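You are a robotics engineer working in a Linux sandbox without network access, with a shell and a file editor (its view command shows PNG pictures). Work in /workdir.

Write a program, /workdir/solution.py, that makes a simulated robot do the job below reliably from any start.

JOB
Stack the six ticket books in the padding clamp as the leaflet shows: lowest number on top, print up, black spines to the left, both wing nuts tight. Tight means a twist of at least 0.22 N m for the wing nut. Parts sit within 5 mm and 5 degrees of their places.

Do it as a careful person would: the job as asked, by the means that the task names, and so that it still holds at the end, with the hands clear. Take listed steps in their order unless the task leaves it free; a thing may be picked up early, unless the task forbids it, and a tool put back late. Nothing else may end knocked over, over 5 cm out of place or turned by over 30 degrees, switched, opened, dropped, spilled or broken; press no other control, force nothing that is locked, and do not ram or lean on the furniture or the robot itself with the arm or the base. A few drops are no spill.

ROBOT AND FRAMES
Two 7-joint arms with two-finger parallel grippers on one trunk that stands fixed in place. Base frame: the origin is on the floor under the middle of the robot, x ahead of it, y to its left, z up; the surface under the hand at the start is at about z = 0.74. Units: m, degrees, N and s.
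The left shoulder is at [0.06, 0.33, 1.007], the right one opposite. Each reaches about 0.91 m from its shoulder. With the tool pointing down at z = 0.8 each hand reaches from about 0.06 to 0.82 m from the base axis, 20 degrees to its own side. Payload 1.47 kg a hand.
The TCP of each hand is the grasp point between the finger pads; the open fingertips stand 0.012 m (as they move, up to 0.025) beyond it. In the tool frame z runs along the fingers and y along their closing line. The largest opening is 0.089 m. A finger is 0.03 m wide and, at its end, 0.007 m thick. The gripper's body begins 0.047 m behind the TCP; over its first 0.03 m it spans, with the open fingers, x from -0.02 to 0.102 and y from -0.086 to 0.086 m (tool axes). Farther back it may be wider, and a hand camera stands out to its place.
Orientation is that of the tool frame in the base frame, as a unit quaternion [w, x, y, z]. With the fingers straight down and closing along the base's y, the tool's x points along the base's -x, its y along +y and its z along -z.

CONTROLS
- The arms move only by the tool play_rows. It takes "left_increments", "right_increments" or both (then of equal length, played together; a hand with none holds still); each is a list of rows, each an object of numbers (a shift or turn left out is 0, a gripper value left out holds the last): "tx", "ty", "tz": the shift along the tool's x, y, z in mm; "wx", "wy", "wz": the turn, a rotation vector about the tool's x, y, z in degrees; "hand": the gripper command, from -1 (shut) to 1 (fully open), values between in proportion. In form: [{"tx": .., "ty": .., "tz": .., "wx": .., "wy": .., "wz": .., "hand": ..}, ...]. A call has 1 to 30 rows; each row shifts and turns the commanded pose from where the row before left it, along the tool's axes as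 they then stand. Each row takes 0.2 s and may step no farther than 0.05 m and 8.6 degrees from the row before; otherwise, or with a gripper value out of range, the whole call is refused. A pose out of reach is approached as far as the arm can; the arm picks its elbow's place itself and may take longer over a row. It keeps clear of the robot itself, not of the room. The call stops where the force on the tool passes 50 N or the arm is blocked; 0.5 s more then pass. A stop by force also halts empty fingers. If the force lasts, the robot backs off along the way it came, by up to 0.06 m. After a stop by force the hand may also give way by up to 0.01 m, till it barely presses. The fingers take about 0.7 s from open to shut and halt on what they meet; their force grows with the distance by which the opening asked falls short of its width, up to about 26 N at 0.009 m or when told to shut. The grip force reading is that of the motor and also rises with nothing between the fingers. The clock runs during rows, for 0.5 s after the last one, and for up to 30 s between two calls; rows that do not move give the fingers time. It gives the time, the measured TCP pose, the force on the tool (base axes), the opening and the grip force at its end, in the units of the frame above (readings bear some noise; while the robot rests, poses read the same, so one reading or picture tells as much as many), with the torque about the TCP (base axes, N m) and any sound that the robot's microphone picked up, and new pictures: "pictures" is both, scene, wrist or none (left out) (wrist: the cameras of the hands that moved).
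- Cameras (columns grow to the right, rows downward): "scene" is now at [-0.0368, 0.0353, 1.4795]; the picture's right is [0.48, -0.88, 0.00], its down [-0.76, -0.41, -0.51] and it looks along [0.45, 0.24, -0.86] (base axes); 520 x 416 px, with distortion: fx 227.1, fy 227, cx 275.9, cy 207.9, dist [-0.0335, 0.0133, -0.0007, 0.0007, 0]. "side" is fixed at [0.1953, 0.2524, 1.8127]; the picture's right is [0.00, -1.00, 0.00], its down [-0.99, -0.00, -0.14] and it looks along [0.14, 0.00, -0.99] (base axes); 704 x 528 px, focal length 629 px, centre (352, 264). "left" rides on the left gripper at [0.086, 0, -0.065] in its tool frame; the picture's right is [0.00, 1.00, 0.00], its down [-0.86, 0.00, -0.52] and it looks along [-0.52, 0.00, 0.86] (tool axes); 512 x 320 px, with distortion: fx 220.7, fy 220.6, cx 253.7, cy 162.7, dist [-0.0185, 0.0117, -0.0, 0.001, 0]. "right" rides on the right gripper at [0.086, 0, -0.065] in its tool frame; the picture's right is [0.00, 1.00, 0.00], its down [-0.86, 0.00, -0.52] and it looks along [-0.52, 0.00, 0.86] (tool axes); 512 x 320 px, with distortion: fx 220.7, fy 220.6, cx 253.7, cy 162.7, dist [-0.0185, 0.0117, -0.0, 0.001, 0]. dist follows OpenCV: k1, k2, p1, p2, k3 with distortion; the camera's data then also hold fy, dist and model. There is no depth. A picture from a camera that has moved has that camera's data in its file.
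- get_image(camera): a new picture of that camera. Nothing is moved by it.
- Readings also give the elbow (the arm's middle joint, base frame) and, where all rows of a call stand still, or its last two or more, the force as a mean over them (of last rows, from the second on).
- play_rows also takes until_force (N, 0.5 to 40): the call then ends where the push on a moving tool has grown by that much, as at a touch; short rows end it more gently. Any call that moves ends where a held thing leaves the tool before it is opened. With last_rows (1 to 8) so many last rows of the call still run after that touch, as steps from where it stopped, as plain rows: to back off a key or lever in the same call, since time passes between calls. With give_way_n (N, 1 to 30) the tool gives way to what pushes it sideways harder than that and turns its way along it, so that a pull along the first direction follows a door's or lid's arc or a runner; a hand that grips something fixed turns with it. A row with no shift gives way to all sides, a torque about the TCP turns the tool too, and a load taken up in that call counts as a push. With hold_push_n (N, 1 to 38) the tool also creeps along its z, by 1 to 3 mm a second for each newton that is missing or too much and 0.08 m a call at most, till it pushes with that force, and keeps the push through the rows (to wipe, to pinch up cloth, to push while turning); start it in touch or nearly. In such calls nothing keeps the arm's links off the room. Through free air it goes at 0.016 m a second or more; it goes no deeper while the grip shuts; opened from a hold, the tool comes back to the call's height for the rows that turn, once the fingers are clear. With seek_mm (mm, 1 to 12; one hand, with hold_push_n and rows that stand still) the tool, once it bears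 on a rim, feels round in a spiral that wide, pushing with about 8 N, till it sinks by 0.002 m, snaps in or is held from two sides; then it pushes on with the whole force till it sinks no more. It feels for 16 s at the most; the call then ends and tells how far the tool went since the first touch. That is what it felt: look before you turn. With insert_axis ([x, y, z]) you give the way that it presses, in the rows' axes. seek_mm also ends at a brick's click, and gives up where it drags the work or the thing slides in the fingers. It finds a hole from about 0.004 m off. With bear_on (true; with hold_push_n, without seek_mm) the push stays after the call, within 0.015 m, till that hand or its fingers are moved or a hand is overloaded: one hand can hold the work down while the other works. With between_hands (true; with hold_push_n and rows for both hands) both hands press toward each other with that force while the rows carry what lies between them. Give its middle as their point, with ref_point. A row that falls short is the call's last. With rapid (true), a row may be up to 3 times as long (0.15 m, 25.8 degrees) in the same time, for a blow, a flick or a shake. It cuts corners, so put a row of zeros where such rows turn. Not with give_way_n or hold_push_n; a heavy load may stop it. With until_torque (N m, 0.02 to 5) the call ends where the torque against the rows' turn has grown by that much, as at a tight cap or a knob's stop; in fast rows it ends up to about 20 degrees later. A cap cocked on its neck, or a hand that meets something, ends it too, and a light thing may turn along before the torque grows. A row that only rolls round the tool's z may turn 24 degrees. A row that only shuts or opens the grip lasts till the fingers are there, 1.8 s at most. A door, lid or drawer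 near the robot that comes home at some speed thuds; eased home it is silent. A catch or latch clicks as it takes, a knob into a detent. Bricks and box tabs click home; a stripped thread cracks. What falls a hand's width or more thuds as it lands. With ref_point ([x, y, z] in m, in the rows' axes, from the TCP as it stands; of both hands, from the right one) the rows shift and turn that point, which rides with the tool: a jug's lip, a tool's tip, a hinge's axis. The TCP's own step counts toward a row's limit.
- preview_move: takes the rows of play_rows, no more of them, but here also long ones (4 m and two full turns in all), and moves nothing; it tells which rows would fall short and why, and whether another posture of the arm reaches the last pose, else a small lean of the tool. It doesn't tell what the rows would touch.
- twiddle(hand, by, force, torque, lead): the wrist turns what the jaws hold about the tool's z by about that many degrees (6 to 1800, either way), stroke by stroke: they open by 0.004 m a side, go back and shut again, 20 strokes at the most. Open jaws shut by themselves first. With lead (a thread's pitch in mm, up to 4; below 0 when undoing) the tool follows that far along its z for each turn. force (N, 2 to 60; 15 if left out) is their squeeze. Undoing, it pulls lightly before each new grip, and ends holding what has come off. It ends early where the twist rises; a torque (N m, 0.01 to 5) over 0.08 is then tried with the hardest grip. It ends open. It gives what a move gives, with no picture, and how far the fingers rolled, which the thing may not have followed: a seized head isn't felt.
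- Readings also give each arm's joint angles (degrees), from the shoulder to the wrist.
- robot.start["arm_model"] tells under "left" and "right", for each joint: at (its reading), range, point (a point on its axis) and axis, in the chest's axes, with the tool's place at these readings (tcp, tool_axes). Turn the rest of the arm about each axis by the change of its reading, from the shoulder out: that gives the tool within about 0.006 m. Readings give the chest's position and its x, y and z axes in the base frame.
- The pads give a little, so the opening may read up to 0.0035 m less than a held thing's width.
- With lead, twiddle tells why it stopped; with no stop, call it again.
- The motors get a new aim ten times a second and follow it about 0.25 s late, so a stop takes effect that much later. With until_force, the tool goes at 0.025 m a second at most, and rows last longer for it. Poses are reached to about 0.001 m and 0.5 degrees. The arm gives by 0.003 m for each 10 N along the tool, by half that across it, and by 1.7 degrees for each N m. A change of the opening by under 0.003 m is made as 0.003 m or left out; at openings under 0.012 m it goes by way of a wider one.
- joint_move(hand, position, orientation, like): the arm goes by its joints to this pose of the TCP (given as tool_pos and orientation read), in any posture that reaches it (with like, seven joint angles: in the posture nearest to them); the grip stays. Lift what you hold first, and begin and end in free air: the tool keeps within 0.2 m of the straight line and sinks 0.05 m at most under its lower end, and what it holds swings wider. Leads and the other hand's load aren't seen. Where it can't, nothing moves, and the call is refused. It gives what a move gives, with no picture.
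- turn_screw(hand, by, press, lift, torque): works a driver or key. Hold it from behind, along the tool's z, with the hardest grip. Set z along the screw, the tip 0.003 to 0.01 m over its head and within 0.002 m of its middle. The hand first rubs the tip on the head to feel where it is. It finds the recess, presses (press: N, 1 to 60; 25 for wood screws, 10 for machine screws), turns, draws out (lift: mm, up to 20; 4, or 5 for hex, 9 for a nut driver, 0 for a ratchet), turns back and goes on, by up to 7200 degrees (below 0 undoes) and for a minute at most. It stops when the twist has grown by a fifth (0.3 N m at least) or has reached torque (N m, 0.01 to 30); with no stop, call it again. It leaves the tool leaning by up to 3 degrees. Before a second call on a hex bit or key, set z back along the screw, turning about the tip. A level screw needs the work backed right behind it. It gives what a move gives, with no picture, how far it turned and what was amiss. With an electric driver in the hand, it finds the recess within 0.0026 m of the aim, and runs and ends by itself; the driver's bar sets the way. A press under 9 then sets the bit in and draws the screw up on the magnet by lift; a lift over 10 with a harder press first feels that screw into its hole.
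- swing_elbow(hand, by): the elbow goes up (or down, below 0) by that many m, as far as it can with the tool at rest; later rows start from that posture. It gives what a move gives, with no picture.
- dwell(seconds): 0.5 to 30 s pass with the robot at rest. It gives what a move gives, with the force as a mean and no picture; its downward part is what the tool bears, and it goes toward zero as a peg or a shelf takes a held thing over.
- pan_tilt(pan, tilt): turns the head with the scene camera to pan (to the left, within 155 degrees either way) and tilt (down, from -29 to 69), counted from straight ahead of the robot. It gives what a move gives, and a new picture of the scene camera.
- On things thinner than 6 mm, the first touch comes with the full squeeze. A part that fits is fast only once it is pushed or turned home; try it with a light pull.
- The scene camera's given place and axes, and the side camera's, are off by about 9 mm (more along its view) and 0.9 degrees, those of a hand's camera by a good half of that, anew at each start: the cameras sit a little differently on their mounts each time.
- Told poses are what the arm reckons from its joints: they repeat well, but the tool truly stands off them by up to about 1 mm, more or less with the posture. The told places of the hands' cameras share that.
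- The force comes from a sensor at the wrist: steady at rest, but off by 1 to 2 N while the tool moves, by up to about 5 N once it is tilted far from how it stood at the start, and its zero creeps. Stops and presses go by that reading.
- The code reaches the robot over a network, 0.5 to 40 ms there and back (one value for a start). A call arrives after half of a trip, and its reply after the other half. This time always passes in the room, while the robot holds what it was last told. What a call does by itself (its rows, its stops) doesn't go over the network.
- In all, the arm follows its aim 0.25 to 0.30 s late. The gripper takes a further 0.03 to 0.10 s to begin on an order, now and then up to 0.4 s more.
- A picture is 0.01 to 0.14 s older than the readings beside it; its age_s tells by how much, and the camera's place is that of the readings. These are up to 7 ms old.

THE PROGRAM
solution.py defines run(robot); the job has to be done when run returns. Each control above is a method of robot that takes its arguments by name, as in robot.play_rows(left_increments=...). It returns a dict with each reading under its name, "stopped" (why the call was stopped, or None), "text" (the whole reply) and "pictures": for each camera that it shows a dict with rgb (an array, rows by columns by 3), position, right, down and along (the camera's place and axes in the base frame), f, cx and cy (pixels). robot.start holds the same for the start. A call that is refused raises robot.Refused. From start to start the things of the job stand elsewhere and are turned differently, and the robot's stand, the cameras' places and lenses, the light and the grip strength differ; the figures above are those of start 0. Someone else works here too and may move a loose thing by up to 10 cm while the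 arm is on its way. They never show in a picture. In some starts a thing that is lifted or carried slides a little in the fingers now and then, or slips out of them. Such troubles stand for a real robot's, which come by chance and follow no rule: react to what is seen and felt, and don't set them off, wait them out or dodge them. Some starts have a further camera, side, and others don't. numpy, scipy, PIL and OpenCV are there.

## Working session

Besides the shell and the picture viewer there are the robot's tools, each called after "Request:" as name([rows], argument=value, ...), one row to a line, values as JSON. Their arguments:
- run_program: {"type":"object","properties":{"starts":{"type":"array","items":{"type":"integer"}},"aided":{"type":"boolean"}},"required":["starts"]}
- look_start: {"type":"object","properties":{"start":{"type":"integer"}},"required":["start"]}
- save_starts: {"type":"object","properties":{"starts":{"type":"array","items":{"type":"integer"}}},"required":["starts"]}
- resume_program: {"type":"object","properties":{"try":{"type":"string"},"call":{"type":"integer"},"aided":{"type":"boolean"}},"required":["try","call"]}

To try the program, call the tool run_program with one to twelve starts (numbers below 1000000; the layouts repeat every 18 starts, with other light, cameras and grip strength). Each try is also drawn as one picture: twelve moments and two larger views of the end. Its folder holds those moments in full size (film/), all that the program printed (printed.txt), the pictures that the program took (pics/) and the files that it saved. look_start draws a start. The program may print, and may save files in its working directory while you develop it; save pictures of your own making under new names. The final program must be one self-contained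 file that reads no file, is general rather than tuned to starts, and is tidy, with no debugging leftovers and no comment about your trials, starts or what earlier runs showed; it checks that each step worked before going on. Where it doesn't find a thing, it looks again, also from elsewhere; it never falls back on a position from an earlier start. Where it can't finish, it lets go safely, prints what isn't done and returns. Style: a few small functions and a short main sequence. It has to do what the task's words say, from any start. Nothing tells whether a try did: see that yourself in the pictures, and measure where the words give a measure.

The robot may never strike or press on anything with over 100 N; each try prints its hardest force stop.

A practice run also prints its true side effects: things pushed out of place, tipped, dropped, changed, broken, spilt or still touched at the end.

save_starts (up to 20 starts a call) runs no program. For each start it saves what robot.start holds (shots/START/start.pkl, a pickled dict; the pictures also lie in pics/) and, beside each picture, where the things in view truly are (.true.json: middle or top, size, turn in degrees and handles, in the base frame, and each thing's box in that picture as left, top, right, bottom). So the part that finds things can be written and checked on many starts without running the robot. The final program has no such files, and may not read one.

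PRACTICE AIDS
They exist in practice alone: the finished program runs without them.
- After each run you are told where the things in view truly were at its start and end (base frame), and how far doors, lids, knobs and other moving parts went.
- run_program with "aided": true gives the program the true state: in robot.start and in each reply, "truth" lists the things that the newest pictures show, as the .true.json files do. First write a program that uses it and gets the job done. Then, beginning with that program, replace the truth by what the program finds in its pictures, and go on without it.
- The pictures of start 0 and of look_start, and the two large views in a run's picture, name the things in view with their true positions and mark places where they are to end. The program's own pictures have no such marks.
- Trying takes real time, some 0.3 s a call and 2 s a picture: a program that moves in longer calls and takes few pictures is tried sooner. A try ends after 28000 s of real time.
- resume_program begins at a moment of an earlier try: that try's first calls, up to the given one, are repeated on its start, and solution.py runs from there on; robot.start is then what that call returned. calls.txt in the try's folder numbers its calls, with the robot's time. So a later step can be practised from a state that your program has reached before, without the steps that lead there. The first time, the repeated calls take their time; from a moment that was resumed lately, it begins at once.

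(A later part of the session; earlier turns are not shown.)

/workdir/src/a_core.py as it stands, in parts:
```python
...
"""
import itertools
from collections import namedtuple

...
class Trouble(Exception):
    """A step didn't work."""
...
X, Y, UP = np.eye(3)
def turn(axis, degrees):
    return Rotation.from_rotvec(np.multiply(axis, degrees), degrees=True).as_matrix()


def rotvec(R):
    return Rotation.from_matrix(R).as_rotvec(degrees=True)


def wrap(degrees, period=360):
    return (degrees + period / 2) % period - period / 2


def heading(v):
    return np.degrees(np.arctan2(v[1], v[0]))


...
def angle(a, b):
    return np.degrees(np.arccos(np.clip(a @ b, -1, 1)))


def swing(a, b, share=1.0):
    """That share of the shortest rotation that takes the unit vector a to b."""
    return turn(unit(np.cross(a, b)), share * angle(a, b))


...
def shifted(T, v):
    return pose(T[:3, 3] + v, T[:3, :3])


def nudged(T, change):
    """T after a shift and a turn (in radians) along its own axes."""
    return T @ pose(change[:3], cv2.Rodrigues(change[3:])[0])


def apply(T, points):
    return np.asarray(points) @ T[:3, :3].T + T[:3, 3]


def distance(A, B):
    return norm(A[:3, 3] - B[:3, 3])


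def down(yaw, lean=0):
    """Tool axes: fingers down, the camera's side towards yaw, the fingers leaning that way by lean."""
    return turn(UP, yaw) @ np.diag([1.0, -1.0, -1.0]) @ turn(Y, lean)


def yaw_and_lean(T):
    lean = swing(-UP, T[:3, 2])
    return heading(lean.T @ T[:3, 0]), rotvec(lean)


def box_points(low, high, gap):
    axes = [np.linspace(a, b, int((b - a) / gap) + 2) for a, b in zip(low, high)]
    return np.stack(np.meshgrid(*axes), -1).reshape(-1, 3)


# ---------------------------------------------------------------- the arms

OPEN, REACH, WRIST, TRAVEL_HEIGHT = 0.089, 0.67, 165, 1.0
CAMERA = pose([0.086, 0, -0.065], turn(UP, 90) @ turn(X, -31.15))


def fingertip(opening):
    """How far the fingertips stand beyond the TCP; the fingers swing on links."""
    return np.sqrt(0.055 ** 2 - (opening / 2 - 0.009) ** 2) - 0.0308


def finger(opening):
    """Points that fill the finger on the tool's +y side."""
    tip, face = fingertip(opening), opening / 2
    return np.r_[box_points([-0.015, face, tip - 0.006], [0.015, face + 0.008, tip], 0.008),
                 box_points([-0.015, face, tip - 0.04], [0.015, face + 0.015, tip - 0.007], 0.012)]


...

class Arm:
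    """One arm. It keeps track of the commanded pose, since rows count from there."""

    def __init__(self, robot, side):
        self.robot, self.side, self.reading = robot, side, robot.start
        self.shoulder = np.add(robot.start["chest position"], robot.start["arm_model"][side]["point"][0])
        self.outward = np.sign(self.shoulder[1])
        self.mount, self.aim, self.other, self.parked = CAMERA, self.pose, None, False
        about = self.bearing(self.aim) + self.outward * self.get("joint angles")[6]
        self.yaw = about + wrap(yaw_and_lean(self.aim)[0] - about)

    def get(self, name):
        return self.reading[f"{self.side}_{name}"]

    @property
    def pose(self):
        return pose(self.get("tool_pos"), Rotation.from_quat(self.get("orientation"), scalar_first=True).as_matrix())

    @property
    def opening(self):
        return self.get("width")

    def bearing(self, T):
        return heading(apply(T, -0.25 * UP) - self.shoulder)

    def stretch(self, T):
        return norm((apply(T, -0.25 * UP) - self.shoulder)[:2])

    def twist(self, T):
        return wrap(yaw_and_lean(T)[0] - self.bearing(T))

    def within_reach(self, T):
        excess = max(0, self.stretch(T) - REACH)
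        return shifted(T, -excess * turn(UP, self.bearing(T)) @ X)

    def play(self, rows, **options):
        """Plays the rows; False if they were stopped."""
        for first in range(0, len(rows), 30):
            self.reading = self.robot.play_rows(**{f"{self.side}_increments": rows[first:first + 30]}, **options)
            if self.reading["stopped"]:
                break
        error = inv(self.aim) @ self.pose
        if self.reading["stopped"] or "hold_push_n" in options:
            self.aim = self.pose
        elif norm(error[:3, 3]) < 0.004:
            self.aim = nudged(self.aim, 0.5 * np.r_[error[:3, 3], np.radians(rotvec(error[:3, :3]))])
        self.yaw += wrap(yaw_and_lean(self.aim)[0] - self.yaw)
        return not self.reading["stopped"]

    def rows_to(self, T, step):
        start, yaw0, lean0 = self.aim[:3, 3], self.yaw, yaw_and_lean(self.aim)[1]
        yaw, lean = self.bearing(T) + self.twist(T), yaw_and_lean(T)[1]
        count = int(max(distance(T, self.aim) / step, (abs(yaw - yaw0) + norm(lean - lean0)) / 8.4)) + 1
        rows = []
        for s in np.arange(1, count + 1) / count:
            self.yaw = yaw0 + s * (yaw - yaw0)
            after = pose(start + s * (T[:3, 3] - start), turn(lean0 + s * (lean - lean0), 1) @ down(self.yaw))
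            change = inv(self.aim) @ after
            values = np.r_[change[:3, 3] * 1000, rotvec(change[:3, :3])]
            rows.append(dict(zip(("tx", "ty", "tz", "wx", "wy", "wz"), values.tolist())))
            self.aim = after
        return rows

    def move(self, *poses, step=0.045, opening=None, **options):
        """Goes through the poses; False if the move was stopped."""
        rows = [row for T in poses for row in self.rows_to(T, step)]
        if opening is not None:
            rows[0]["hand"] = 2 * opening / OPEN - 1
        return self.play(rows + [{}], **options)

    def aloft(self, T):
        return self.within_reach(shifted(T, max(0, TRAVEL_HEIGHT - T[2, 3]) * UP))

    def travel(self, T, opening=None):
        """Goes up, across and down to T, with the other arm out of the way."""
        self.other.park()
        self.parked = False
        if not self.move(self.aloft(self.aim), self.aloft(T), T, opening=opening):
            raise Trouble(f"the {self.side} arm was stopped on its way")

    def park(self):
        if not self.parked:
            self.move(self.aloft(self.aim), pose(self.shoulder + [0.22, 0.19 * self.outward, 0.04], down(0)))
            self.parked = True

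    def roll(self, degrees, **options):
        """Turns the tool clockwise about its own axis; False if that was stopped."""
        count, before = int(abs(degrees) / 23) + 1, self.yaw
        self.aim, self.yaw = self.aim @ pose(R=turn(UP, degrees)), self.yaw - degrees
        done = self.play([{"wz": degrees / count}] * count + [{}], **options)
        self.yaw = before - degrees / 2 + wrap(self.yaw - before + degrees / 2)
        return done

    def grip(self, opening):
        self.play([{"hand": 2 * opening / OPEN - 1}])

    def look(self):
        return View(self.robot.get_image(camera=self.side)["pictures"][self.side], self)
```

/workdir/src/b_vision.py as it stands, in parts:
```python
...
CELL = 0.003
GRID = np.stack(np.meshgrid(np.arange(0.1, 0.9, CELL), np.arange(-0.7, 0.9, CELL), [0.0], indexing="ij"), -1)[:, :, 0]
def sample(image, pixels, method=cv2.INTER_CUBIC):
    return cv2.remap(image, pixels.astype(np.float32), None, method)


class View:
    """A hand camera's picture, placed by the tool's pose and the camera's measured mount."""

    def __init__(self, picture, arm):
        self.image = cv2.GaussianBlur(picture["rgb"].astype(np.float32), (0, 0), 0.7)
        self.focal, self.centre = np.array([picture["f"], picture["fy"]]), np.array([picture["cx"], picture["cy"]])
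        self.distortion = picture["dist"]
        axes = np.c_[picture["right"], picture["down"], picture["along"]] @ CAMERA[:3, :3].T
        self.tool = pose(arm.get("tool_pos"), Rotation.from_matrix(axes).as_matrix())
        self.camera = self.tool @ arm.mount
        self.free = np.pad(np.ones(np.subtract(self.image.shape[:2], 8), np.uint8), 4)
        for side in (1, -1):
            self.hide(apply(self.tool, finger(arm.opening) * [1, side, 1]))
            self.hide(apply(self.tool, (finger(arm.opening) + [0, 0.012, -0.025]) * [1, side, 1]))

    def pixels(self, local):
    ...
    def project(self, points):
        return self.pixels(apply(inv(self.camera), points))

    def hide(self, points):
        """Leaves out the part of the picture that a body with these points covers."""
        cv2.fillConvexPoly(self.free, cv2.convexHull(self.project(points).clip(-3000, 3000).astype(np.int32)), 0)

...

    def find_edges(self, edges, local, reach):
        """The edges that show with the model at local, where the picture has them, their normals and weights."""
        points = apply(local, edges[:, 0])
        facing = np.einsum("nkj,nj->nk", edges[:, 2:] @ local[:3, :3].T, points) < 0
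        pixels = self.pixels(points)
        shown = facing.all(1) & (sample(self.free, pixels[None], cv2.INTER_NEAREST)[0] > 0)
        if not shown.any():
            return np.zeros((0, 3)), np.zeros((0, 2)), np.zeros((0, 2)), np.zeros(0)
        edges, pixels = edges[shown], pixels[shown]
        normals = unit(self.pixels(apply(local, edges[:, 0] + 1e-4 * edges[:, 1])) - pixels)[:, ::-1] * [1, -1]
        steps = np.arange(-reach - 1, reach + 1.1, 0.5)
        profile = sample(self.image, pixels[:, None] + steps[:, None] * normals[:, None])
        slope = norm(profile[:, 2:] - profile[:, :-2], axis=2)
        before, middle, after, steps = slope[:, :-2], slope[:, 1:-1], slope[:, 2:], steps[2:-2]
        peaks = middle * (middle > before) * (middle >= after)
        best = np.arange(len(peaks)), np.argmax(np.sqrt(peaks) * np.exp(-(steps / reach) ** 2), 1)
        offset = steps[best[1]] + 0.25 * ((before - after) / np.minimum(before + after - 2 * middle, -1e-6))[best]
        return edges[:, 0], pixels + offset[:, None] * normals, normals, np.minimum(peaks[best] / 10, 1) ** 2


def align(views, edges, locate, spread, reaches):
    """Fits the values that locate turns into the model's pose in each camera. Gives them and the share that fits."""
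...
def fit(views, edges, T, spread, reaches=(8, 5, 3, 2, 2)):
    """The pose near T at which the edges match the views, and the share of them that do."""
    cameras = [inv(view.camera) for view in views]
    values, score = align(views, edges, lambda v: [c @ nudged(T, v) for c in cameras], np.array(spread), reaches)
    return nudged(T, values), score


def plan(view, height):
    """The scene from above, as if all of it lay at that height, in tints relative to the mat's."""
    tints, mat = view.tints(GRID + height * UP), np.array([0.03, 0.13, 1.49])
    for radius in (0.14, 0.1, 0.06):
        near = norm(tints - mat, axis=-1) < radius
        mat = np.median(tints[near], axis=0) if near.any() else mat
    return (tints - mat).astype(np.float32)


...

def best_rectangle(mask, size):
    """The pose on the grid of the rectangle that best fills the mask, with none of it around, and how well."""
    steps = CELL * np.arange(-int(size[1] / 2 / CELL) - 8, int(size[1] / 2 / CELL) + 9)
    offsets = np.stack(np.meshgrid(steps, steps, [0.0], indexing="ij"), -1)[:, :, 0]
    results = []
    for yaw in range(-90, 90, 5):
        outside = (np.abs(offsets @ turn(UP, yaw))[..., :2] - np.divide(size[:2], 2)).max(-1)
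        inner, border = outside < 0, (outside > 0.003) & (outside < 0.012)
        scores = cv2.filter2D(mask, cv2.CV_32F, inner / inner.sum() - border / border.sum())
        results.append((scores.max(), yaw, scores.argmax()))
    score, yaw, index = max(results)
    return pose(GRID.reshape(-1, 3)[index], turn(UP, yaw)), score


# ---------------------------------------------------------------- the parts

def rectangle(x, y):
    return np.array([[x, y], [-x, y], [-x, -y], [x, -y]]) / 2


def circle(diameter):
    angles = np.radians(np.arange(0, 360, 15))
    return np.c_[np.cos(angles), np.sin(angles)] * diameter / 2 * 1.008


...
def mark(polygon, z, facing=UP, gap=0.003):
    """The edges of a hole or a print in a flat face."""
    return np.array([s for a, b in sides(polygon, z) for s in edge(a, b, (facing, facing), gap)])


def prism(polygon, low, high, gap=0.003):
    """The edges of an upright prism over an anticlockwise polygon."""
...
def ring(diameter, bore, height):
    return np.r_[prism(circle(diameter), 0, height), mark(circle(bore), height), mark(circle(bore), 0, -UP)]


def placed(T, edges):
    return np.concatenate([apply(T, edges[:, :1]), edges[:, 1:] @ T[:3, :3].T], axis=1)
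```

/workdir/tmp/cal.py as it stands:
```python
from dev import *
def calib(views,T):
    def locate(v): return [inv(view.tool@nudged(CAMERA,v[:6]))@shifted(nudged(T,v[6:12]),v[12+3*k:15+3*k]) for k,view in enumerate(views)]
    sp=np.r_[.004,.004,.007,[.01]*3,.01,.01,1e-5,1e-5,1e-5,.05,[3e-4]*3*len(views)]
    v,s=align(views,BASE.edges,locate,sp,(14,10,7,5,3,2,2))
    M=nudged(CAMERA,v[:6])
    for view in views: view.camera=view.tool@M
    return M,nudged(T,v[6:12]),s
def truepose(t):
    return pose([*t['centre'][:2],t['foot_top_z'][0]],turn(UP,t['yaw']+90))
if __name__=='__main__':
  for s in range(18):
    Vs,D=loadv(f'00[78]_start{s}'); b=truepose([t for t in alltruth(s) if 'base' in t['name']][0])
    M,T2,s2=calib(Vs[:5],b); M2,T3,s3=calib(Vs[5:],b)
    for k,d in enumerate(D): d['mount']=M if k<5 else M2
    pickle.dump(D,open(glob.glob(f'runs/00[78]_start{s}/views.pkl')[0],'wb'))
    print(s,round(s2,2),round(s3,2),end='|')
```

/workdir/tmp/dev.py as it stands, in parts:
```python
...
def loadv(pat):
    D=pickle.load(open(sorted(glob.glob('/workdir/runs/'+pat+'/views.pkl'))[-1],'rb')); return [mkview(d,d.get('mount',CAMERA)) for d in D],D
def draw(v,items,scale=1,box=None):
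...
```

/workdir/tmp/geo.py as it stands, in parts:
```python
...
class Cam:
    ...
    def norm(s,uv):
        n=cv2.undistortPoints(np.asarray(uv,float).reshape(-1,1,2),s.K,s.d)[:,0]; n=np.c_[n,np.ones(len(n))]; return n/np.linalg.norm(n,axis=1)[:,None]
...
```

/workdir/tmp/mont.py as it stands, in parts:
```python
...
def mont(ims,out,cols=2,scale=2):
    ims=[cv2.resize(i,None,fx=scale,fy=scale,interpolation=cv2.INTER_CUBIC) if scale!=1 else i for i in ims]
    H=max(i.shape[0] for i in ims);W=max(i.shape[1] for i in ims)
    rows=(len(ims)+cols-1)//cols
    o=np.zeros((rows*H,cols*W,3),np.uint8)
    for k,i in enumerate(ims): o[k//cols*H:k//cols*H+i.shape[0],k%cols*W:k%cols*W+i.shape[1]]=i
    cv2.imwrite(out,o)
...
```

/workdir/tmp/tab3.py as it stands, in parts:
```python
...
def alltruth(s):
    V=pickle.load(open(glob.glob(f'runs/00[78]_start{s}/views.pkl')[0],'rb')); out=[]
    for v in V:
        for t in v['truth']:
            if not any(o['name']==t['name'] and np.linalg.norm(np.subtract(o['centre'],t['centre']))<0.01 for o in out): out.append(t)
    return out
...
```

```bash
cd /workdir
python - <<'E'
s=open('/workdir/src/a_core.py').read()
s=s.replace('import itertools\nfrom collections','import copy\nfrom collections')
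s=s.replace('''def box_points(low, high, gap):
    axes = [np.linspace(a, b, int((b - a) / gap) + 2) for a, b in zip(low, high)]
    return np.stack(np.meshgrid(*axes), -1).reshape(-1, 3)
''','''def box_points(low, high, gap):
    axes = [np.linspace(a, b, int((b - a) / gap) + 2) for a, b in zip(low, high)]
    return np.stack(np.meshgrid(*axes), -1).reshape(-1, 3)


def block(T, size, margin=0.0, gap=1.0):
    """Points that fill a box standing on T."""
    return apply(T, box_points(np.multiply(size, [-0.5, -0.5, 0]) - margin, np.multiply(size, [0.5, 0.5, 1]) + margin, gap))


def outside(points, T, size):
    """How far each point is from a box standing on T; below zero inside it."""
    return (np.abs(apply(inv(T), points) - size[2] / 2 * UP) - np.divide(size, 2)).max(-1)


def clearance(points, boxes):
    return min(outside(points, T, size).min() for T, size in boxes)
''')
i=s.index('class Arm:')
s=s[:i]+'''class Arm:
    """One arm. It keeps track of the commanded pose, since rows count from there."""

    def __init__(self, robot, side):
        self.robot, self.side, self.reading = robot, side, robot.start
        self.shoulder = np.add(robot.start["chest position"], robot.start["arm_model"][side]["point"][0])
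        self.outward = np.sign(self.shoulder[1])
        self.mount, self.aim, self.hang = CAMERA, self.pose, 0.0
        about = self.bearing(self.aim) + self.outward * self.get("joint angles")[6]
        self.yaw = about + wrap(yaw_and_lean(self.aim)[0] - about)

    def get(self, name):
        return self.reading[f"{self.side}_{name}"]

    @property
    def pose(self):
        return pose(self.get("tool_pos"), Rotation.from_quat(self.get("orientation"), scalar_first=True).as_matrix())

    @property
    def opening(self):
        return self.get("width")

    def bearing(self, T):
        return heading(apply(T, -0.25 * UP) - self.shoulder)

    def stretch(self, T):
        return norm((apply(T, -0.25 * UP) - self.shoulder)[:2])

    def twist(self, T):
        return wrap(yaw_and_lean(T)[0] - self.bearing(T))

    def effort(self, T):
        """Near zero for an easy pose; it grows steeply towards the limits of the reach and of the wrist."""
        return (self.stretch(T) / REACH) ** 16 + (0.2 / self.stretch(T)) ** 6 + (self.twist(T) / WRIST) ** 16

    def aloft(self, T):
        """T raised till the hand and its load clear everything, and drawn in to where the arm reaches."""
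        excess = max(0, self.stretch(T) - REACH)
        return shifted(T, max(0, TRAVEL_HEIGHT + self.hang - T[2, 3]) * UP - excess * turn(UP, self.bearing(T)) @ X)

    def rows_to(self, T, step, pace=8.4):
        start, yaw0, lean0 = self.aim[:3, 3], self.yaw, yaw_and_lean(self.aim)[1]
        yaw, lean = self.bearing(T) + self.twist(T), yaw_and_lean(T)[1]
        count = int(max(distance(T, self.aim) / step, (abs(yaw - yaw0) + norm(lean - lean0)) / pace)) + 1
        rows = []
        for s in np.arange(1, count + 1) / count:
            self.yaw = yaw0 + s * (yaw - yaw0)
            after = pose(start + s * (T[:3, 3] - start), turn(lean0 + s * (lean - lean0), 1) @ down(self.yaw))
            change = inv(self.aim) @ after
            values = np.r_[change[:3, 3] * 1000, rotvec(change[:3, :3])]
            rows.append(dict(zip(("tx", "ty", "tz", "wx", "wy", "wz"), values.tolist())))
            self.aim = after
        return rows

    def can_reach(self, T):
        twin = copy.copy(self)
        rows = [row for via in (self.aloft(self.aim), self.aloft(T), T) for row in twin.rows_to(via, 0.2, 30)]
        return not any("fall short" in key for key in self.robot.preview_move(**{f"{self.side}_increments": rows}))

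    def play(self, rows, **options):
        """Plays the rows; False if they were stopped or the hand didn't get there."""
        for first in range(0, len(rows), 30):
            self.reading = self.robot.play_rows(**{f"{self.side}_increments": rows[first:first + 30]}, **options)
            if self.reading["stopped"]:
                break
        error = inv(self.aim) @ self.pose
        shift, twist = error[:3, 3], np.radians(rotvec(error[:3, :3]))
        arrived = not self.reading["stopped"] and norm(shift) < 0.004 and norm(twist) < 0.05
        self.aim = nudged(self.aim, 0.5 * np.r_[shift, twist]) if arrived else self.pose
        self.yaw += wrap(yaw_and_lean(self.aim)[0] - self.yaw)
        return arrived

    def move(self, *poses, step=0.045, opening=None, **options):
        """Goes through the poses; False if it didn't get to the last."""
        rows = [row for T in poses for row in self.rows_to(T, step)]
        if opening is not None:
            rows[0]["hand"] = 2 * opening / OPEN - 1
        return self.play(rows + [{}], **options)

    def feel(self, T, force=3):
        """Goes slowly to T or till the hand meets something. Gives the way that is left, along the tool."""
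        self.move(T, step=max(0.004, distance(T, self.aim) / 28), until_force=force)
        return (T[:3, 3] - self.pose[:3, 3]) @ T[:3, 2]

    def travel(self, T, opening=None):
        """Goes up, across and down to T."""
        if not self.move(self.aloft(self.aim), self.aloft(T), T, opening=opening):
            raise Trouble(f"the {self.side} arm didn't get there: {self.reading['stopped'] or 'out of reach'}")

    def park(self):
        self.move(self.aloft(self.aim), pose(self.shoulder + [0.22, 0.19 * self.outward, 0.04], down(0)))

    def roll(self, degrees, **options):
        """Turns the tool clockwise about its own axis; False if that was stopped."""
        count, halfway = int(abs(degrees) / 23) + 1, self.yaw - degrees / 2
        self.aim = self.aim @ pose(R=turn(UP, degrees))
        done = self.play([{"wz": degrees / count}] * count + [{}], **options)
        self.yaw = halfway + wrap(self.yaw - halfway)
        return done

    def grip(self, opening):
        self.play([{"hand": 2 * opening / OPEN - 1}])

    def look(self):
        return View(self.robot.get_image(camera=self.side)["pictures"][self.side], self)
'''
s=s.replace('0.089, 0.67, 165, 1.0','0.089, 0.67, 160, 0.985')
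open('/workdir/src/a_core.py','w').write(s)

s=open('/workdir/src/b_vision.py').read()
s=s.replace('''        self.free = np.pad(np.ones(np.subtract(self.image.shape[:2], 8), np.uint8), 4)
        for side in (1, -1):
            self.hide(apply(self.tool, finger(arm.opening) * [1, side, 1]))
            self.hide(apply(self.tool, (finger(arm.opening) + [0, 0.012, -0.025]) * [1, side, 1]))
''','''        self.colours = relative_colours(self.image)
        self.free = np.pad(np.ones(np.subtract(self.image.shape[:2], 8), np.uint8), 4)
        self.free = self.without(apply(self.tool, (finger(arm.opening) + link) * [1, side, 1])
                                 for side in (1, -1) for link in ([0, 0, 0], [0, 0.012, -0.025])).free
''')
i=s.index('    def hide(');j=s.index('    def find_edges')
s=s[:i]+'''    def without(self, bodies):
        """This view, less the parts that the bodies cover; each is given by its corners."""
        view = copy.copy(self)
        view.free = self.free.copy()
        for points in bodies:
            cv2.fillConvexPoly(view.free, cv2.convexHull(self.project(points).clip(-3000, 3000).astype(np.int32)), 0)
        return view

    def at(self, image, points):
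        """The values of an image the size of this picture at rows of points; zero where they are hidden."""
        return sample(image * self.free, self.project(points), cv2.INTER_LINEAR)

    def painted(self, colour):
        """The image of where, of all known colours, this one is the nearest."""
        gaps = {name: norm(self.colours - tint, axis=-1) for name, tint in TINTS.items()}
        return (gaps[colour] <= np.minimum(np.min(list(gaps.values()), axis=0), 0.16)).astype(np.float32)

    def brass(self):
        """The image of where there is brass."""
        warmth, yellowness = self.colours[..., 0], self.colours[..., 1]
        return ((yellowness - warmth > 0.15) & (warmth > 0.03) & (yellowness > 0.25)).astype(np.float32)

    def contrast(self):
        """The images of the edges' strength, from 0 to 1, and of their direction, as one of four."""
        dx, dy = cv2.Sobel(self.image, -1, 1, 0), cv2.Sobel(self.image, -1, 0, 1)
        slope = ((dx + 1j * dy) ** 2).sum(-1)
        return np.clip(np.sqrt(abs(slope)) / 48 - 0.17, 0, 1), np.round(np.angle(slope) / (np.pi / 2)) % 4

'''+s[j:]
s=s.replace('''class View:
''','''def blur(image, sigma):
    return cv2.GaussianBlur(image, (0, 0), sigma)


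def relative_colours(image):
    """Two colour ratios and the brightness, as logarithms, less the mat's: that takes out the light and the cast."""
    red, green, blue = np.moveaxis(np.log(image + 10), -1, 0)
    colours, mat = np.stack([red - green, green - blue, 0.3 * green], -1), np.array([0.03, 0.13, 1.49])
    for radius in (0.14, 0.1, 0.06):
        near = norm(colours - mat, axis=-1) < radius
        mat = np.median(colours[near], axis=0) if near.any() else mat
    return (colours - mat).astype(np.float32)


class View:
''').replace('cv2.GaussianBlur(picture["rgb"].astype(np.float32), (0, 0), 0.7)','blur(picture["rgb"].astype(np.float32), 0.7)')
i=s.index('def plan(');j=s.index('def best_rectangle')
s=s[:i]+'''def best_fit(views, edges, starts, spread, reaches=(8, 5, 3, 2, 2)):
    return max((fit(views, edges, T, spread, reaches) for T in starts), key=lambda found: found[1])


'''+s[j:]
i=s.index('def best_rectangle');j=s.index('# ---------------------------------------------------------------- the parts')
s=s[:i]+'''def best_rectangle(mask, size):
    """The pose on the grid of the rectangle that best fills the mask, with none of it around."""
    steps = CELL * np.arange(-int(size[1] / 2 / CELL) - 8, int(size[1] / 2 / CELL) + 9)
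    offsets = np.stack(np.meshgrid(steps, steps, [0.0], indexing="ij"), -1)[:, :, 0]
    results = []
    for yaw in range(-90, 90, 5):
        beyond = (np.abs(offsets @ turn(UP, yaw))[..., :2] - np.divide(size[:2], 2)).max(-1)
        inner, border = beyond < 0, (beyond > 0.003) & (beyond < 0.012)
        scores = cv2.filter2D(mask, -1, inner / inner.sum() - border / border.sum(), borderType=cv2.BORDER_CONSTANT)
        results.append((scores.max(), yaw, scores.argmax()))
    _, yaw, index = max(results)
    return pose(GRID.reshape(-1, 3)[index], turn(UP, yaw))


def peaks_of(plan, least):
    """The places on the grid where the plan peaks at that value or more, the highest first."""
    peaks = (plan == cv2.dilate(plan, np.ones((15, 15)))) & (plan >= least)
    return GRID[peaks][np.argsort(-plan[peaks])]


'''+s[j:]
open('/workdir/src/b_vision.py','w').write(s)
E
cat > src/c_parts.py <<'E'


TINTS = {"mat": (0, 0, 0), "wood": (0.21, 0.2, -0.08), "black": (0, -0.05, -0.3), "base": (-0.17, 0.1, 0.02),
         "tan": (0.12, 0.22, 0.09), "red": (0.7, 0.04, -0.11), "orange": (0.28, 0.37, 0.03),
         "blue": (-0.12, -0.19, 0.08), "green": (-0.14, 0.16, 0.1), "pink": (0.23, -0.12, 0.05),
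         "yellow": (0.06, 0.42, 0.09), "white": (0.02, -0.07, 0.12)}
TABLE, MAT_TOP = 0.74, 0.752
PLATE, ROD_TOP, ROD_Y, PEG, SPINE, PITCH = 0.022, 0.173, 0.108, 0.013, 0.014, 0.00125
SOCKET = np.array([0.028, 0.0725])
ANGLE_BAR = np.array([[1.5, 1.5], [-20, 1.5], [-20, -1.5], [-1.5, -1.5], [-1.5, -20], [1.5, -20]]) / 1000
WING = np.array([[8.5, 3.5], [17.5, 9], [20, 16.3], [18, 20.7], [13.2, 21.2], [7.7, 12.5]]) / 1000

# A way to hold a part: the point midway between the fingers, the tool's yaw, the part's width there, how far the
# fingertips go beyond that point, and whether the part can be put in the clamp when held so.
Pinch = namedtuple("Pinch", "centre yaw width bite final")
# turns: the turns about its upright axis with which a part fits its place equally well.
Kind = namedtuple("Kind", "name colour size edges pinches turns", defaults=((), (0,)))


def slab(name, colour, size, marks=(), offset=0.0, turns=(0, 180)):
    """A flat part, held across at offset from its middle towards the hand's camera, or else further out."""
    width, length, height = size
    pinches = [Pinch((0, side * along, height / 2), side * 90, width, height / 2 - 0.002, along == offset)
               for side in (1, -1) for along in (offset, 0.035, -0.035)]
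    edges = [prism(rectangle(width, length), 0, height)] + [mark(polygon, height) for polygon in marks]
    return Kind(name, colour, size, np.concatenate(edges), pinches, turns)


MAT = slab("mat", "mat", (0.31, 0.78, MAT_TOP - TABLE))
HOLDER = slab("guides' holder", "wood", (0.048, 0.14, 0.018))
BASE = slab("clamp", "base", (0.104, 0.256, PLATE), [rectangle(0.01, 0.01) + SOCKET * [1, side] for side in (1, -1)])
CLAMP_EDGES = np.concatenate([BASE.edges] + [mark(circle(0.007) + [0, y], ROD_TOP) for y in (ROD_Y, -ROD_Y)])
BOARD = slab("pressing board", "tan", (0.052, 0.14, 0.012), offset=-0.009)
BOOKS = [slab(f"{colour} ticket book", colour, (0.052, 0.14, 0.016), [rectangle(0.052, SPINE) + [0, 0.063]], -0.009, (0,))
         for colour in ("orange", "blue", "green", "pink", "yellow", "white")]  # numbers 0501 down to 0001
BAR = slab("top bar", "red", (0.028, 0.248, 0.012), [circle(0.01) + [0, y] for y in (ROD_Y, -ROD_Y)], 0.03)
GUIDE = Kind("corner guide", None, (0.04, 0.04, 0.125),
             np.concatenate([prism(ANGLE_BAR, PEG, 0.125, 0.006), mark(ANGLE_BAR, 0.125, UP, 0.002),
                             prism(rectangle(0.009, 0.009), 0, PEG)]),
             [Pinch((-0.00925, -0.00925, 0.111), yaw, 0.0215, 0.012, True) for yaw in (0, 90)])
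COLLAR = Kind("collar", None, (0.024, 0.024, 0.008), ring(0.024, 0.009, 0.008),
              [Pinch((0, 0, 0.004), yaw, 0.024, 0.003, True) for yaw in range(0, 360, 15)], range(0, 360, 60))
NUT = Kind("wing nut", None, (0.04, 0.04, 0.021),
           np.concatenate([ring(0.018, 0.008, 0.012)] + [
               placed(pose(R=turn(UP, yaw) @ turn(X, 90)), prism(WING, -0.00175, 0.00175, 0.002)) for yaw in (0, 180)]),
           [Pinch((0, 0, 0.006), yaw, 0.018, 0.004, True) for yaw in (0, 180)]
           + [Pinch((0, 0, 0.016), yaw, 0.04, 0.006, False) for yaw in (90, -90)], range(0, 360, 60))
E
cat > src/d_find.py <<'E'


# ---------------------------------------------------------------- finding the parts

FLAT = (0.005, 0.005, 1e-5, 1e-5, 1e-5, 0.05)  # how far a fit may stray along and about a part's axes
LOOSE = (0.008, 0.008, 0.004, 0.1, 0.1, 0.1)
RANDOM = np.random.default_rng(0)


def spot(view, kind, height):
    """The likeliest pose, by its colour and outline, of a flat part that lies at that height."""
    plan = view.at(view.painted(kind.colour), GRID + (height + kind.size[2]) * UP)
    return shifted(best_rectangle(plan, kind.size), height * UP)


def likeness(view, kind, T):
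    """The share of a flat part's top that has its colour; for a book, less if its spine isn't black."""
    width, length, height = kind.size
    top = box_points([-0.4 * width, -0.45 * length, height], [0.4 * width, 0.38 * length, height], 0.005)
    share = view.at(view.painted(kind.colour), apply(T, top)[None]).mean()
    if kind.name.endswith("book"):
        spine = np.linspace([-0.4 * width, (length - SPINE) / 2, height], [0.4 * width, (length - SPINE) / 2, height])
        share *= 0.5 + 0.5 * view.at((view.colours[..., 2] < -0.1).astype(np.float32), apply(T, spine)[None]).mean()
    return share


def find_slab(view, kind, heights):
    """The pose of a book, a board or the bar that lies at one of these heights, or None."""
    found = []
    for height in heights:
        rough = spot(view, kind, height)
        for yaw, along in ((0, 0), (0, 0.006), (180, 0), (180, -0.006)):
            T, score = fit([view], kind.edges, rough @ pose(along * Y, turn(UP, yaw)), LOOSE, (6, 4, 3, 2, 2))
            found.append((score * likeness(view, kind, T), T))
    score, T = max(found, key=lambda item: item[0])
    return T if score > 0.2 else None


def find_guides(view, holder):
    """The poses of the guides that stand in the holder, from left to right."""
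    found = [best_fit([view], GUIDE.edges, [holder @ pose([0, y, 0.005], turn(UP, yaw)) for yaw in range(0, 360, 90)],
                      (0.002, 0.002, 0.0005, 0.02, 0.02, 0.15), (5, 3, 2, 2, 2)) for y in (0.035, -0.035)]
    return [T for T, score in found if score > 0.45]


def signs(view, kind):
    """A plan of where a nut seems to lie, by its brass, or a collar, by edges that run in all directions."""
    points = GRID + MAT_TOP * UP
    brass = blur(view.at(view.brass(), points), 3)
    if kind is NUT:
        return brass
    strength, direction = view.contrast()
    strength *= cv2.erode(view.free, np.ones((5, 5)))
    edges = [blur(view.at(cv2.blur(strength * (direction == k), (3, 3)), points), 3) for k in range(4)]
    return 4 * np.min(edges, axis=0) * (brass < 0.02)


def find_attitude(views, kind, near, count=200):
    """The pose of a collar or a nut, however it lies, from close views, and how well it fits."""
    def cover(R, p):
        points = outline @ R.transpose(0, 2, 1) + p[:, None]
        return sum(sample(cue, view.project(points), cv2.INTER_LINEAR).mean(1) for view, cue in zip(views, cues))

    middle = pose(kind.size[2] / 2 * UP)
    edges = placed(inv(middle), kind.edges)
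    outline = RANDOM.permutation(np.unique(edges[:, 0].round(4), axis=0))[:90]
    cues = [blur(view.brass(), 1) if kind is NUT else blur(view.contrast()[0], 1.5) for view in views]
    R = Rotation.from_euler("ZYZ", RANDOM.uniform(0, 2 * np.pi, (count, 3))).as_matrix()
    p = RANDOM.normal(near, 0.005, (count, 3))
    for size in np.geomspace(1, 0.15, 60):
        new_R, new_p = R @ turn(RANDOM.normal(0, 23, (count, 3)), size), RANDOM.normal(p, 0.003 * size)
        better = cover(new_R, new_p) > cover(R, p)
        R[better], p[better] = new_R[better], new_p[better]
    T, score = best_fit(views, edges, map(pose, p, R), [0.003] * 3 + [0.3] * 3, (5, 3, 3, 2, 2, 2))
    if kind is COLLAR and T[2, 2] < 0:
        T = T @ pose(R=turn(X, 180))
    return T @ inv(middle), score


def settled(T, kind):
    """T put level, if it is nearly so."""
    if angle(T[:3, 2], UP) > 5:
        return T
    middle = pose(kind.size[2] / 2 * UP)
    return pose((T @ middle)[:3, 3], swing(T[:3, 2], UP) @ T[:3, :3]) @ inv(middle)


def calibrate(views, start):
    """The camera's mount and the clamp's pose that best explain these views of the clamp, and how well."""
    def locate(values):
        mount, clamp = nudged(CAMERA, values[:6]), nudged(start, values[6:12])
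        return [inv(view.tool @ mount) @ shifted(clamp, error) for view, error in zip(views, values[12:].reshape(-1, 3))]

    spread = np.r_[0.004, 0.004, 0.007, [0.01] * 3, np.multiply(FLAT, 2), [0.0003] * 3 * len(views)]
    values, score = align(views, CLAMP_EDGES, locate, spread, (14, 10, 7, 5, 3, 2, 2))
    return nudged(CAMERA, values[:6]), nudged(start, values[6:12]), score


def find_in_hand(view, kind, expected):
    """The pose of a held part in the tool's frame; it may have slid or tipped between the pads."""
    slides = [pose([x, 0, z], turn(Y, tip)) for x, z, tip in
              ((0, 0, 0), (0.008, 0, 0), (-0.008, 0, 0), (0, 0.006, 0), (0, 0, 10), (0, 0, -10))]
    T, score = best_fit([view], placed(expected, kind.edges), [view.tool @ slide for slide in slides],
                        (0.005, 0.0003, 0.002, 0.004, 0.1, 0.004), (12, 8, 5, 3, 2, 2))
    return inv(view.tool) @ T @ expected, score
E
cat > tmp/t19.py <<'E'
from cal import *
bad=0
for s in range(18):
    Vs,D=loadv(f'00[78]_start{s}'); A=alltruth(s); b=truepose([t for t in A if 'base' in t['name']][0]); v=Vs[0]; t0=time.time()
    mat,sm=fit([v],MAT.edges,spot(v,MAT,TABLE),FLAT)
    plan=v.at(v.painted('wood'),GRID+.77*UP)*(outside(GRID+.746*UP,mat,MAT.size)<0)
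    H,sh=fit([v],HOLDER.edges,shifted(best_rectangle(plan.astype(np.float32),HOLDER.size),MAT_TOP*UP),FLAT)
    o=f'{s} mat {(mat[:2,3]-b[:2,3])*1e3} {sm:.2f} holder {(H[:2,3]-b[:2,3])*1e3} {sh:.2f} G'
    for T in find_guides(v,H): o+=f' {(T[:2,3]-b[:2,3]).round(3)*1e3} {heading(T[:3,0]):.0f}'
    o+=' |'
    for kind in [BOARD,*BOOKS,BAR]:
        T=find_slab(v,kind,[MAT_TOP]); c=[t for t in A if t['name']==kind.name]
        if T is None: o+=f' {kind.colour}:NONE'; continue
        m=apply(T,kind.size[2]/2*UP); t=min(c,key=lambda t:norm(m-t['centre'])); e=norm((m-t['centre'])[:2])*1e3; ey=wrap(heading(T[:3,0])-t['yaw']-90,360 if 'book' in kind.name else 180)
        sc=fit([v],kind.edges,T,LOOSE,(2,))[1]*likeness(v,kind,T)
        if e>3 or abs(ey)>3 or sc<.35 or abs(angle(T[:3,2],UP)-t['tilt'])>5: o+=f" {kind.colour}:{e:.0f}mm {ey:.0f}d t{angle(T[:3,2],UP):.0f}/{t['tilt']} {sc:.2f}"
    print(o,f'{time.time()-t0:.0f}s')
E
python - <<'E'
s=open('/workdir/tmp/cal.py').read().replace('BASE.edges','CLAMP_EDGES'); open('/workdir/tmp/cal.py','w').write(s)
E
python tmp/t19.py
```

```text
0 mat [44.68 -0.96] 0.77 holder [ 163.1  -235.55] 0.81 G [ 164. -200.] -90 [ 165. -270.] -88 | orange:1mm -0d t2/0 0.25 green:6mm -0d t7/0 0.31 pink:14mm -180d t2/0 0.48 yellow:1mm -0d t1/0 0.31 white:3mm -1d t10/0 0.31 5s
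1 mat [45.64 -1.31] 0.76 holder [ 164.29 -236.22] 0.77 G [ 165. -201.] -90 [ 166. -271.] -89 | tan:3mm -0d t10/0 0.95 orange:5mm 0d t10/0 0.31 green:4mm -1d t10/0 0.31 yellow:7mm 179d t7/0 0.34 white:7mm -1d t15/0 0.29 5s
2 mat [44.58 -0.12] 0.77 holder [ 163.5  -235.12] 0.84 G [ 165. -200.] -88 [ 165. -270.] -88 | orange:NONE pink:4mm 0d t10/0 0.31 yellow:6mm 0d t12/0 0.26 5s
3 mat [45.4  -2.11] 0.81 holder [ 164.45 -236.07] 0.81 G [ 165. -201.] -90 [ 166. -271.] -88 | tan:4mm 0d t4/0 0.95 green:5mm -1d t9/0 0.31 pink:14mm -180d t1/0 0.44 yellow:8mm -1d t8/0 0.36 white:6mm -1d t12/0 0.29 5s
4 mat [44.84 -2.65] 0.79 holder [ 164.44 -236.53] 0.66 G [ 165. -201.] -89 [ 166. -271.] -84 | tan:5mm -0d t8/0 0.84 orange:7mm 0d t12/0 0.31 green:5mm -0d t16/0 0.30 pink:7mm -0d t13/0 0.39 yellow:6mm 0d t5/0 0.35 white:NONE 5s
5 mat [43.82  0.01] 0.79 holder [ 162.77 -234.54] 0.77 G [ 162. -199.] -90 [ 165. -268.] -88 | tan:1mm 0d t10/0 0.95 orange:12mm 180d t5/0 0.29 blue:13mm -180d t2/0 0.54 green:2mm -1d t8/0 0.30 pink:13mm -180d t2/0 0.41 yellow:7mm -1d t9/0 0.35 white:2mm -2d t8/0 0.26 red:9mm -3d t7/0 0.87 5s
6 mat [44.77 -0.56] 0.86 holder [ 163.32 -235.73] 0.80 G [ 165. -200.] -88 [ 165. -270.] -88 | orange:NONE blue:7mm -0d t7/0 0.37 green:6mm -0d t8/0 0.30 pink:14mm 180d t2/0 0.58 yellow:NONE 5s
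7 mat [45.7  -0.87] 0.74 holder [ 164.65 -235.46] 0.73 G [ 167. -199.] -89 [ 167. -270.] -87 | orange:3mm 0d t4/0 0.53 pink:15mm 180d t2/0 0.54 yellow:NONE white:3mm -1d t10/0 0.31 5s
8 mat [44.9  -2.75] 0.83 holder [ 162.43 -237.09] 0.84 G [ 165. -201.] -89 [ 164. -272.] -88 | orange:14mm 180d t12/0 0.25 green:15mm 180d t1/0 0.36 pink:14mm 180d t2/0 0.51 yellow:NONE white:5mm -1d t10/0 0.31 red:3mm 0d t10/0 0.93 5s
9 mat [44.9  -0.58] 0.81 holder [ 163.77 -235.39] 0.81 G [ 164. -200.] -90 [ 165. -270.] -89 | tan:2mm 0d t8/0 0.96 orange:12mm -180d t6/0 0.31 blue:7mm 0d t8/0 0.36 green:4mm -1d t9/0 0.28 pink:13mm 180d t1/0 0.39 yellow:10mm -1d t8/0 0.25 white:4mm -2d t9/0 0.26 5s
10 mat [44.69 -0.77] 0.73 holder [ 156.67 -235.07] 0.45 G [ 159. -200.] -91 [ 159. -269.] 1 | orange:16mm -180d t1/0 0.30 green:4mm -1d t12/0 0.29 pink:4mm -0d t2/0 0.84 yellow:NONE white:6mm -3d t8/0 0.26 5s
11 mat [45.35 -1.06] 0.79 holder [ 164.67 -235.06] 0.75 G [ 163. -201.] -90 [ 166. -270.] -90 | tan:4mm 0d t8/0 0.79 green:3mm -1d t7/0 0.26 yellow:7mm -0d t9/0 0.30 5s
12 mat [44.86  0.54] 0.72 holder [ 163.48 -234.65] 0.79 G [ 165. -200.] -90 [ 165. -269.] -88 | pink:12mm -180d t2/0 0.47 yellow:NONE white:2mm -1d t9/0 0.31 5s
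13 mat [44.3   0.29] 0.76 holder [ 162.74 -234.87] 0.76 G [ 162. -202.] -91 [ 164. -269.] -90 | tan:2mm -0d t10/0 0.95 blue:3mm 0d t12/0 0.78 green:2mm -1d t6/0 0.28 yellow:NONE white:11mm -1d t2/0 0.25 5s
14 mat [45.69 -1.23] 0.77 holder [ 164.24 -236.19] 0.76 G [ 166. -200.] -3 [ 163. -272.] 84 | tan:4mm 1d t6/0 0.91 orange:6mm -180d t14/0 0.23 green:5mm -1d t12/0 0.29 yellow:NONE white:6mm -3d t9/0 0.28 5s
15 mat [43.81  0.01] 0.74 holder [ 156.89 -234.46] 0.47 G [ 158. -200.] -90 | tan:1mm -0d t9/0 0.95 green:4mm -1d t9/0 0.33 white:3mm -1d t13/0 0.30 5s
16 mat [46.25 -1.23] 0.84 holder [ 164.96 -235.72] 0.83 G [ 167. -200.] -89 [ 167. -270.] -88 | orange:2mm -0d t2/0 0.27 pink:15mm -180d t2/0 0.50 yellow:NONE red:7mm 0d t13/0 0.88 5s
17 mat [44.77 -1.97] 0.66 holder [ 163.61 -236.61] 0.77 G [ 165. -201.] -88 [ 165. -270.] -92 | tan:3mm -0d t8/0 0.98 orange:1mm 1d t13/21 0.68 green:6mm -1d t13/0 0.31 yellow:8mm 179d t6/0 0.40 white:6mm -0d t17/0 0.32 5s
```

```bash
cd /workdir && cat > tmp/v6.py <<'E'
from cal import *
ims=[]
for s in (5,9,13):
    Vs,D=loadv(f'00[78]_start{s}'); A=alltruth(s); v=Vs[0]
    for kind in (BOOKS[2],BOOKS[3],BOOKS[4],BOOKS[5]):
        t=[t for t in A if t['name']==kind.name][0]; T0=truepose(t); T=find_slab(v,kind,[MAT_TOP]); r=spot(v,kind,MAT_TOP)
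        spine=np.linspace([-.02,.063,.016],[.02,.063,.016],3)
        print(s,kind.colour,'spot',(r[:2,3]-T0[:2,3])*1e3,'like',round(likeness(v,kind,T0),2),'score',round(fit([v],kind.edges,T0,FLAT,(2,2))[1],2),sample(v.colours,v.project(apply(T0,spine))[None]).mean((0,1)),sample(v.colours,v.project(apply(T0,[[.02,-.06,.016],[.02,0,.016]]))[None]).mean((0,1)))
        ims.append(draw(v,[(kind.edges,T)] if T is not None else [],4,(t['centre'],90)))
mont(ims,'tmp/a.png',4,1)
E
python tmp/v6.py
```

```text
5 green spot [ -2. -10.] like 0.74 score 0.8 [ 0.02 -0.01 -0.19] [-0.18  0.18  0.12]
5 pink spot [ -1. -10.] like 0.68 score 0.87 [ 0.11 -0.04 -0.21] [ 0.3  -0.1   0.04]
5 yellow spot [  2. -10.] like 0.87 score 0.86 [ 0.06 -0.03 -0.14] [0.04 0.41 0.16]
5 white spot [  0. -10.] like 0.75 score 0.76 [ 0.05 -0.04 -0.18] [ 0.01 -0.04  0.16]
9 green spot [  1. -11.] like 0.71 score 0.8 [ 0.03 -0.02 -0.21] [-0.15  0.16  0.1 ]
9 pink spot [ -1. -11.] like 0.68 score 0.92 [ 0.08 -0.03 -0.25] [ 0.29 -0.1   0.01]
9 yellow spot [  2. -14.] like 0.55 score 0.85 [ 0.06 -0.04 -0.12] [0.06 0.31 0.14]
9 white spot [  0. -11.] like 0.72 score 0.78 [ 0.05 -0.04 -0.21] [ 0.03 -0.05  0.11]
13 green spot [  1. -12.] like 0.69 score 0.77 [ 0.02  0.   -0.19] [-0.13  0.15  0.09]
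13 pink spot [-1. -9.] like 0.74 score 0.89 [ 0.1  -0.04 -0.21] [ 0.23 -0.1   0.03]
13 yellow spot [  62. -183.] like 0.0 score 0.81 [ 0.07 -0.   -0.12] [0.03 0.16 0.13]
13 white spot [  0. -12.] like 0.74 score 0.77 [ 0.05 -0.02 -0.19] [ 0.02 -0.05  0.11]
```

View /workdir/tmp/a.png

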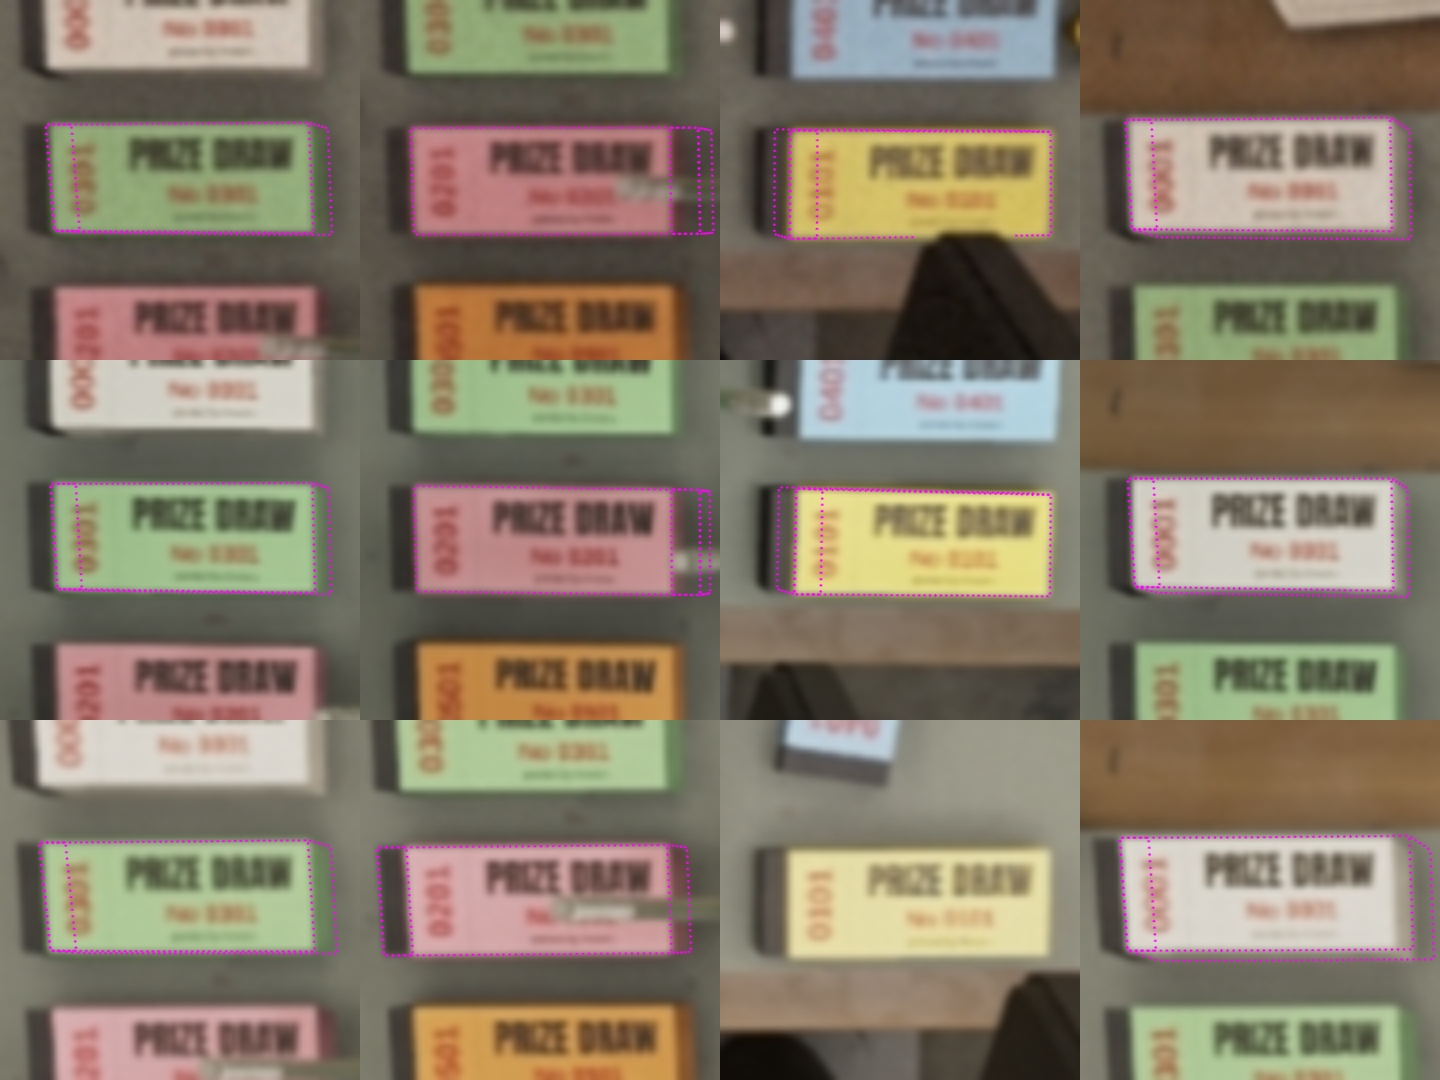

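```bash
cd /workdir && cat > tmp/v7.py <<'E'
from cal import *
im=np.full((900,1500,3),255,np.uint8); C={'tan':(90,150,190),'orange':(0,120,255),'blue':(255,120,0),'green':(0,200,0),'pink':(200,100,255),'yellow':(0,210,220),'white':(0,0,0),'red':(0,0,200),'base':(80,100,0),'wood':(20,50,90),'mat':(150,150,150)}
def put(c,t):
    cv2.circle(im,(int(300+t[0]*700),int(560-t[1]*900)),2,C[c],-1); cv2.circle(im,(int(1250+t[2]*900),int(560-t[1]*900)),2,C[c],-1)
pr=[]
for s in range(18):
    Vs,D=loadv(f'00[78]_start{s}'); A=alltruth(s); b=truepose([t for t in A if 'base' in t['name']][0])
    for v in Vs:
        def tint(T,pts,c):
            for p in apply(T,pts):
                px=v.project(p[None])[None]
                if sample(v.free,px,0)[0,0]: put(c,sample(v.colours,px)[0,0])
        for kind in [BOARD,*BOOKS,BAR]:
            for t in A:
                if t['name']==kind.name and t['tilt']<3: tint(truepose(t),[[-.019 if kind is not BAR else 0,y,kind.size[2]] for y in(-.058,.022)],kind.colour)
        tint(b,[[-.03,.06,.022],[.04,0,.022]],'base'); tint(b,[[.22,.3,-.012],[.0,.5,-.012],[.145,-.28,.018]],'wood'); tint(b,[[-.08,-.1,0],[.1,.12,0]],'mat')
    v=Vs[3]; t=[t for t in A if 'green' in t['name']][0]
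    g=np.stack(np.meshgrid(np.arange(.026,-.0261,-.0005),np.arange(.07,-.0701,-.0005),[.016],indexing='ij'),-1)[:,:,0]
    T=fit([v],BOOKS[2].edges,truepose(t),FLAT)[0]; pr.append(sample(v.image,v.project(apply(T,g))))
for k,t in TINTS.items(): cv2.putText(im,k,(int(300+t[0]*700),int(560-t[1]*900)),0,.5,(0,0,0),1)
p=np.median(pr,0)[:,:,::-1]; im[780:780+p.shape[0],20:20+p.shape[1]]=p
cv2.imwrite('tmp/a.png',im)
E
python tmp/v7.py
```

```text
(no output)
```

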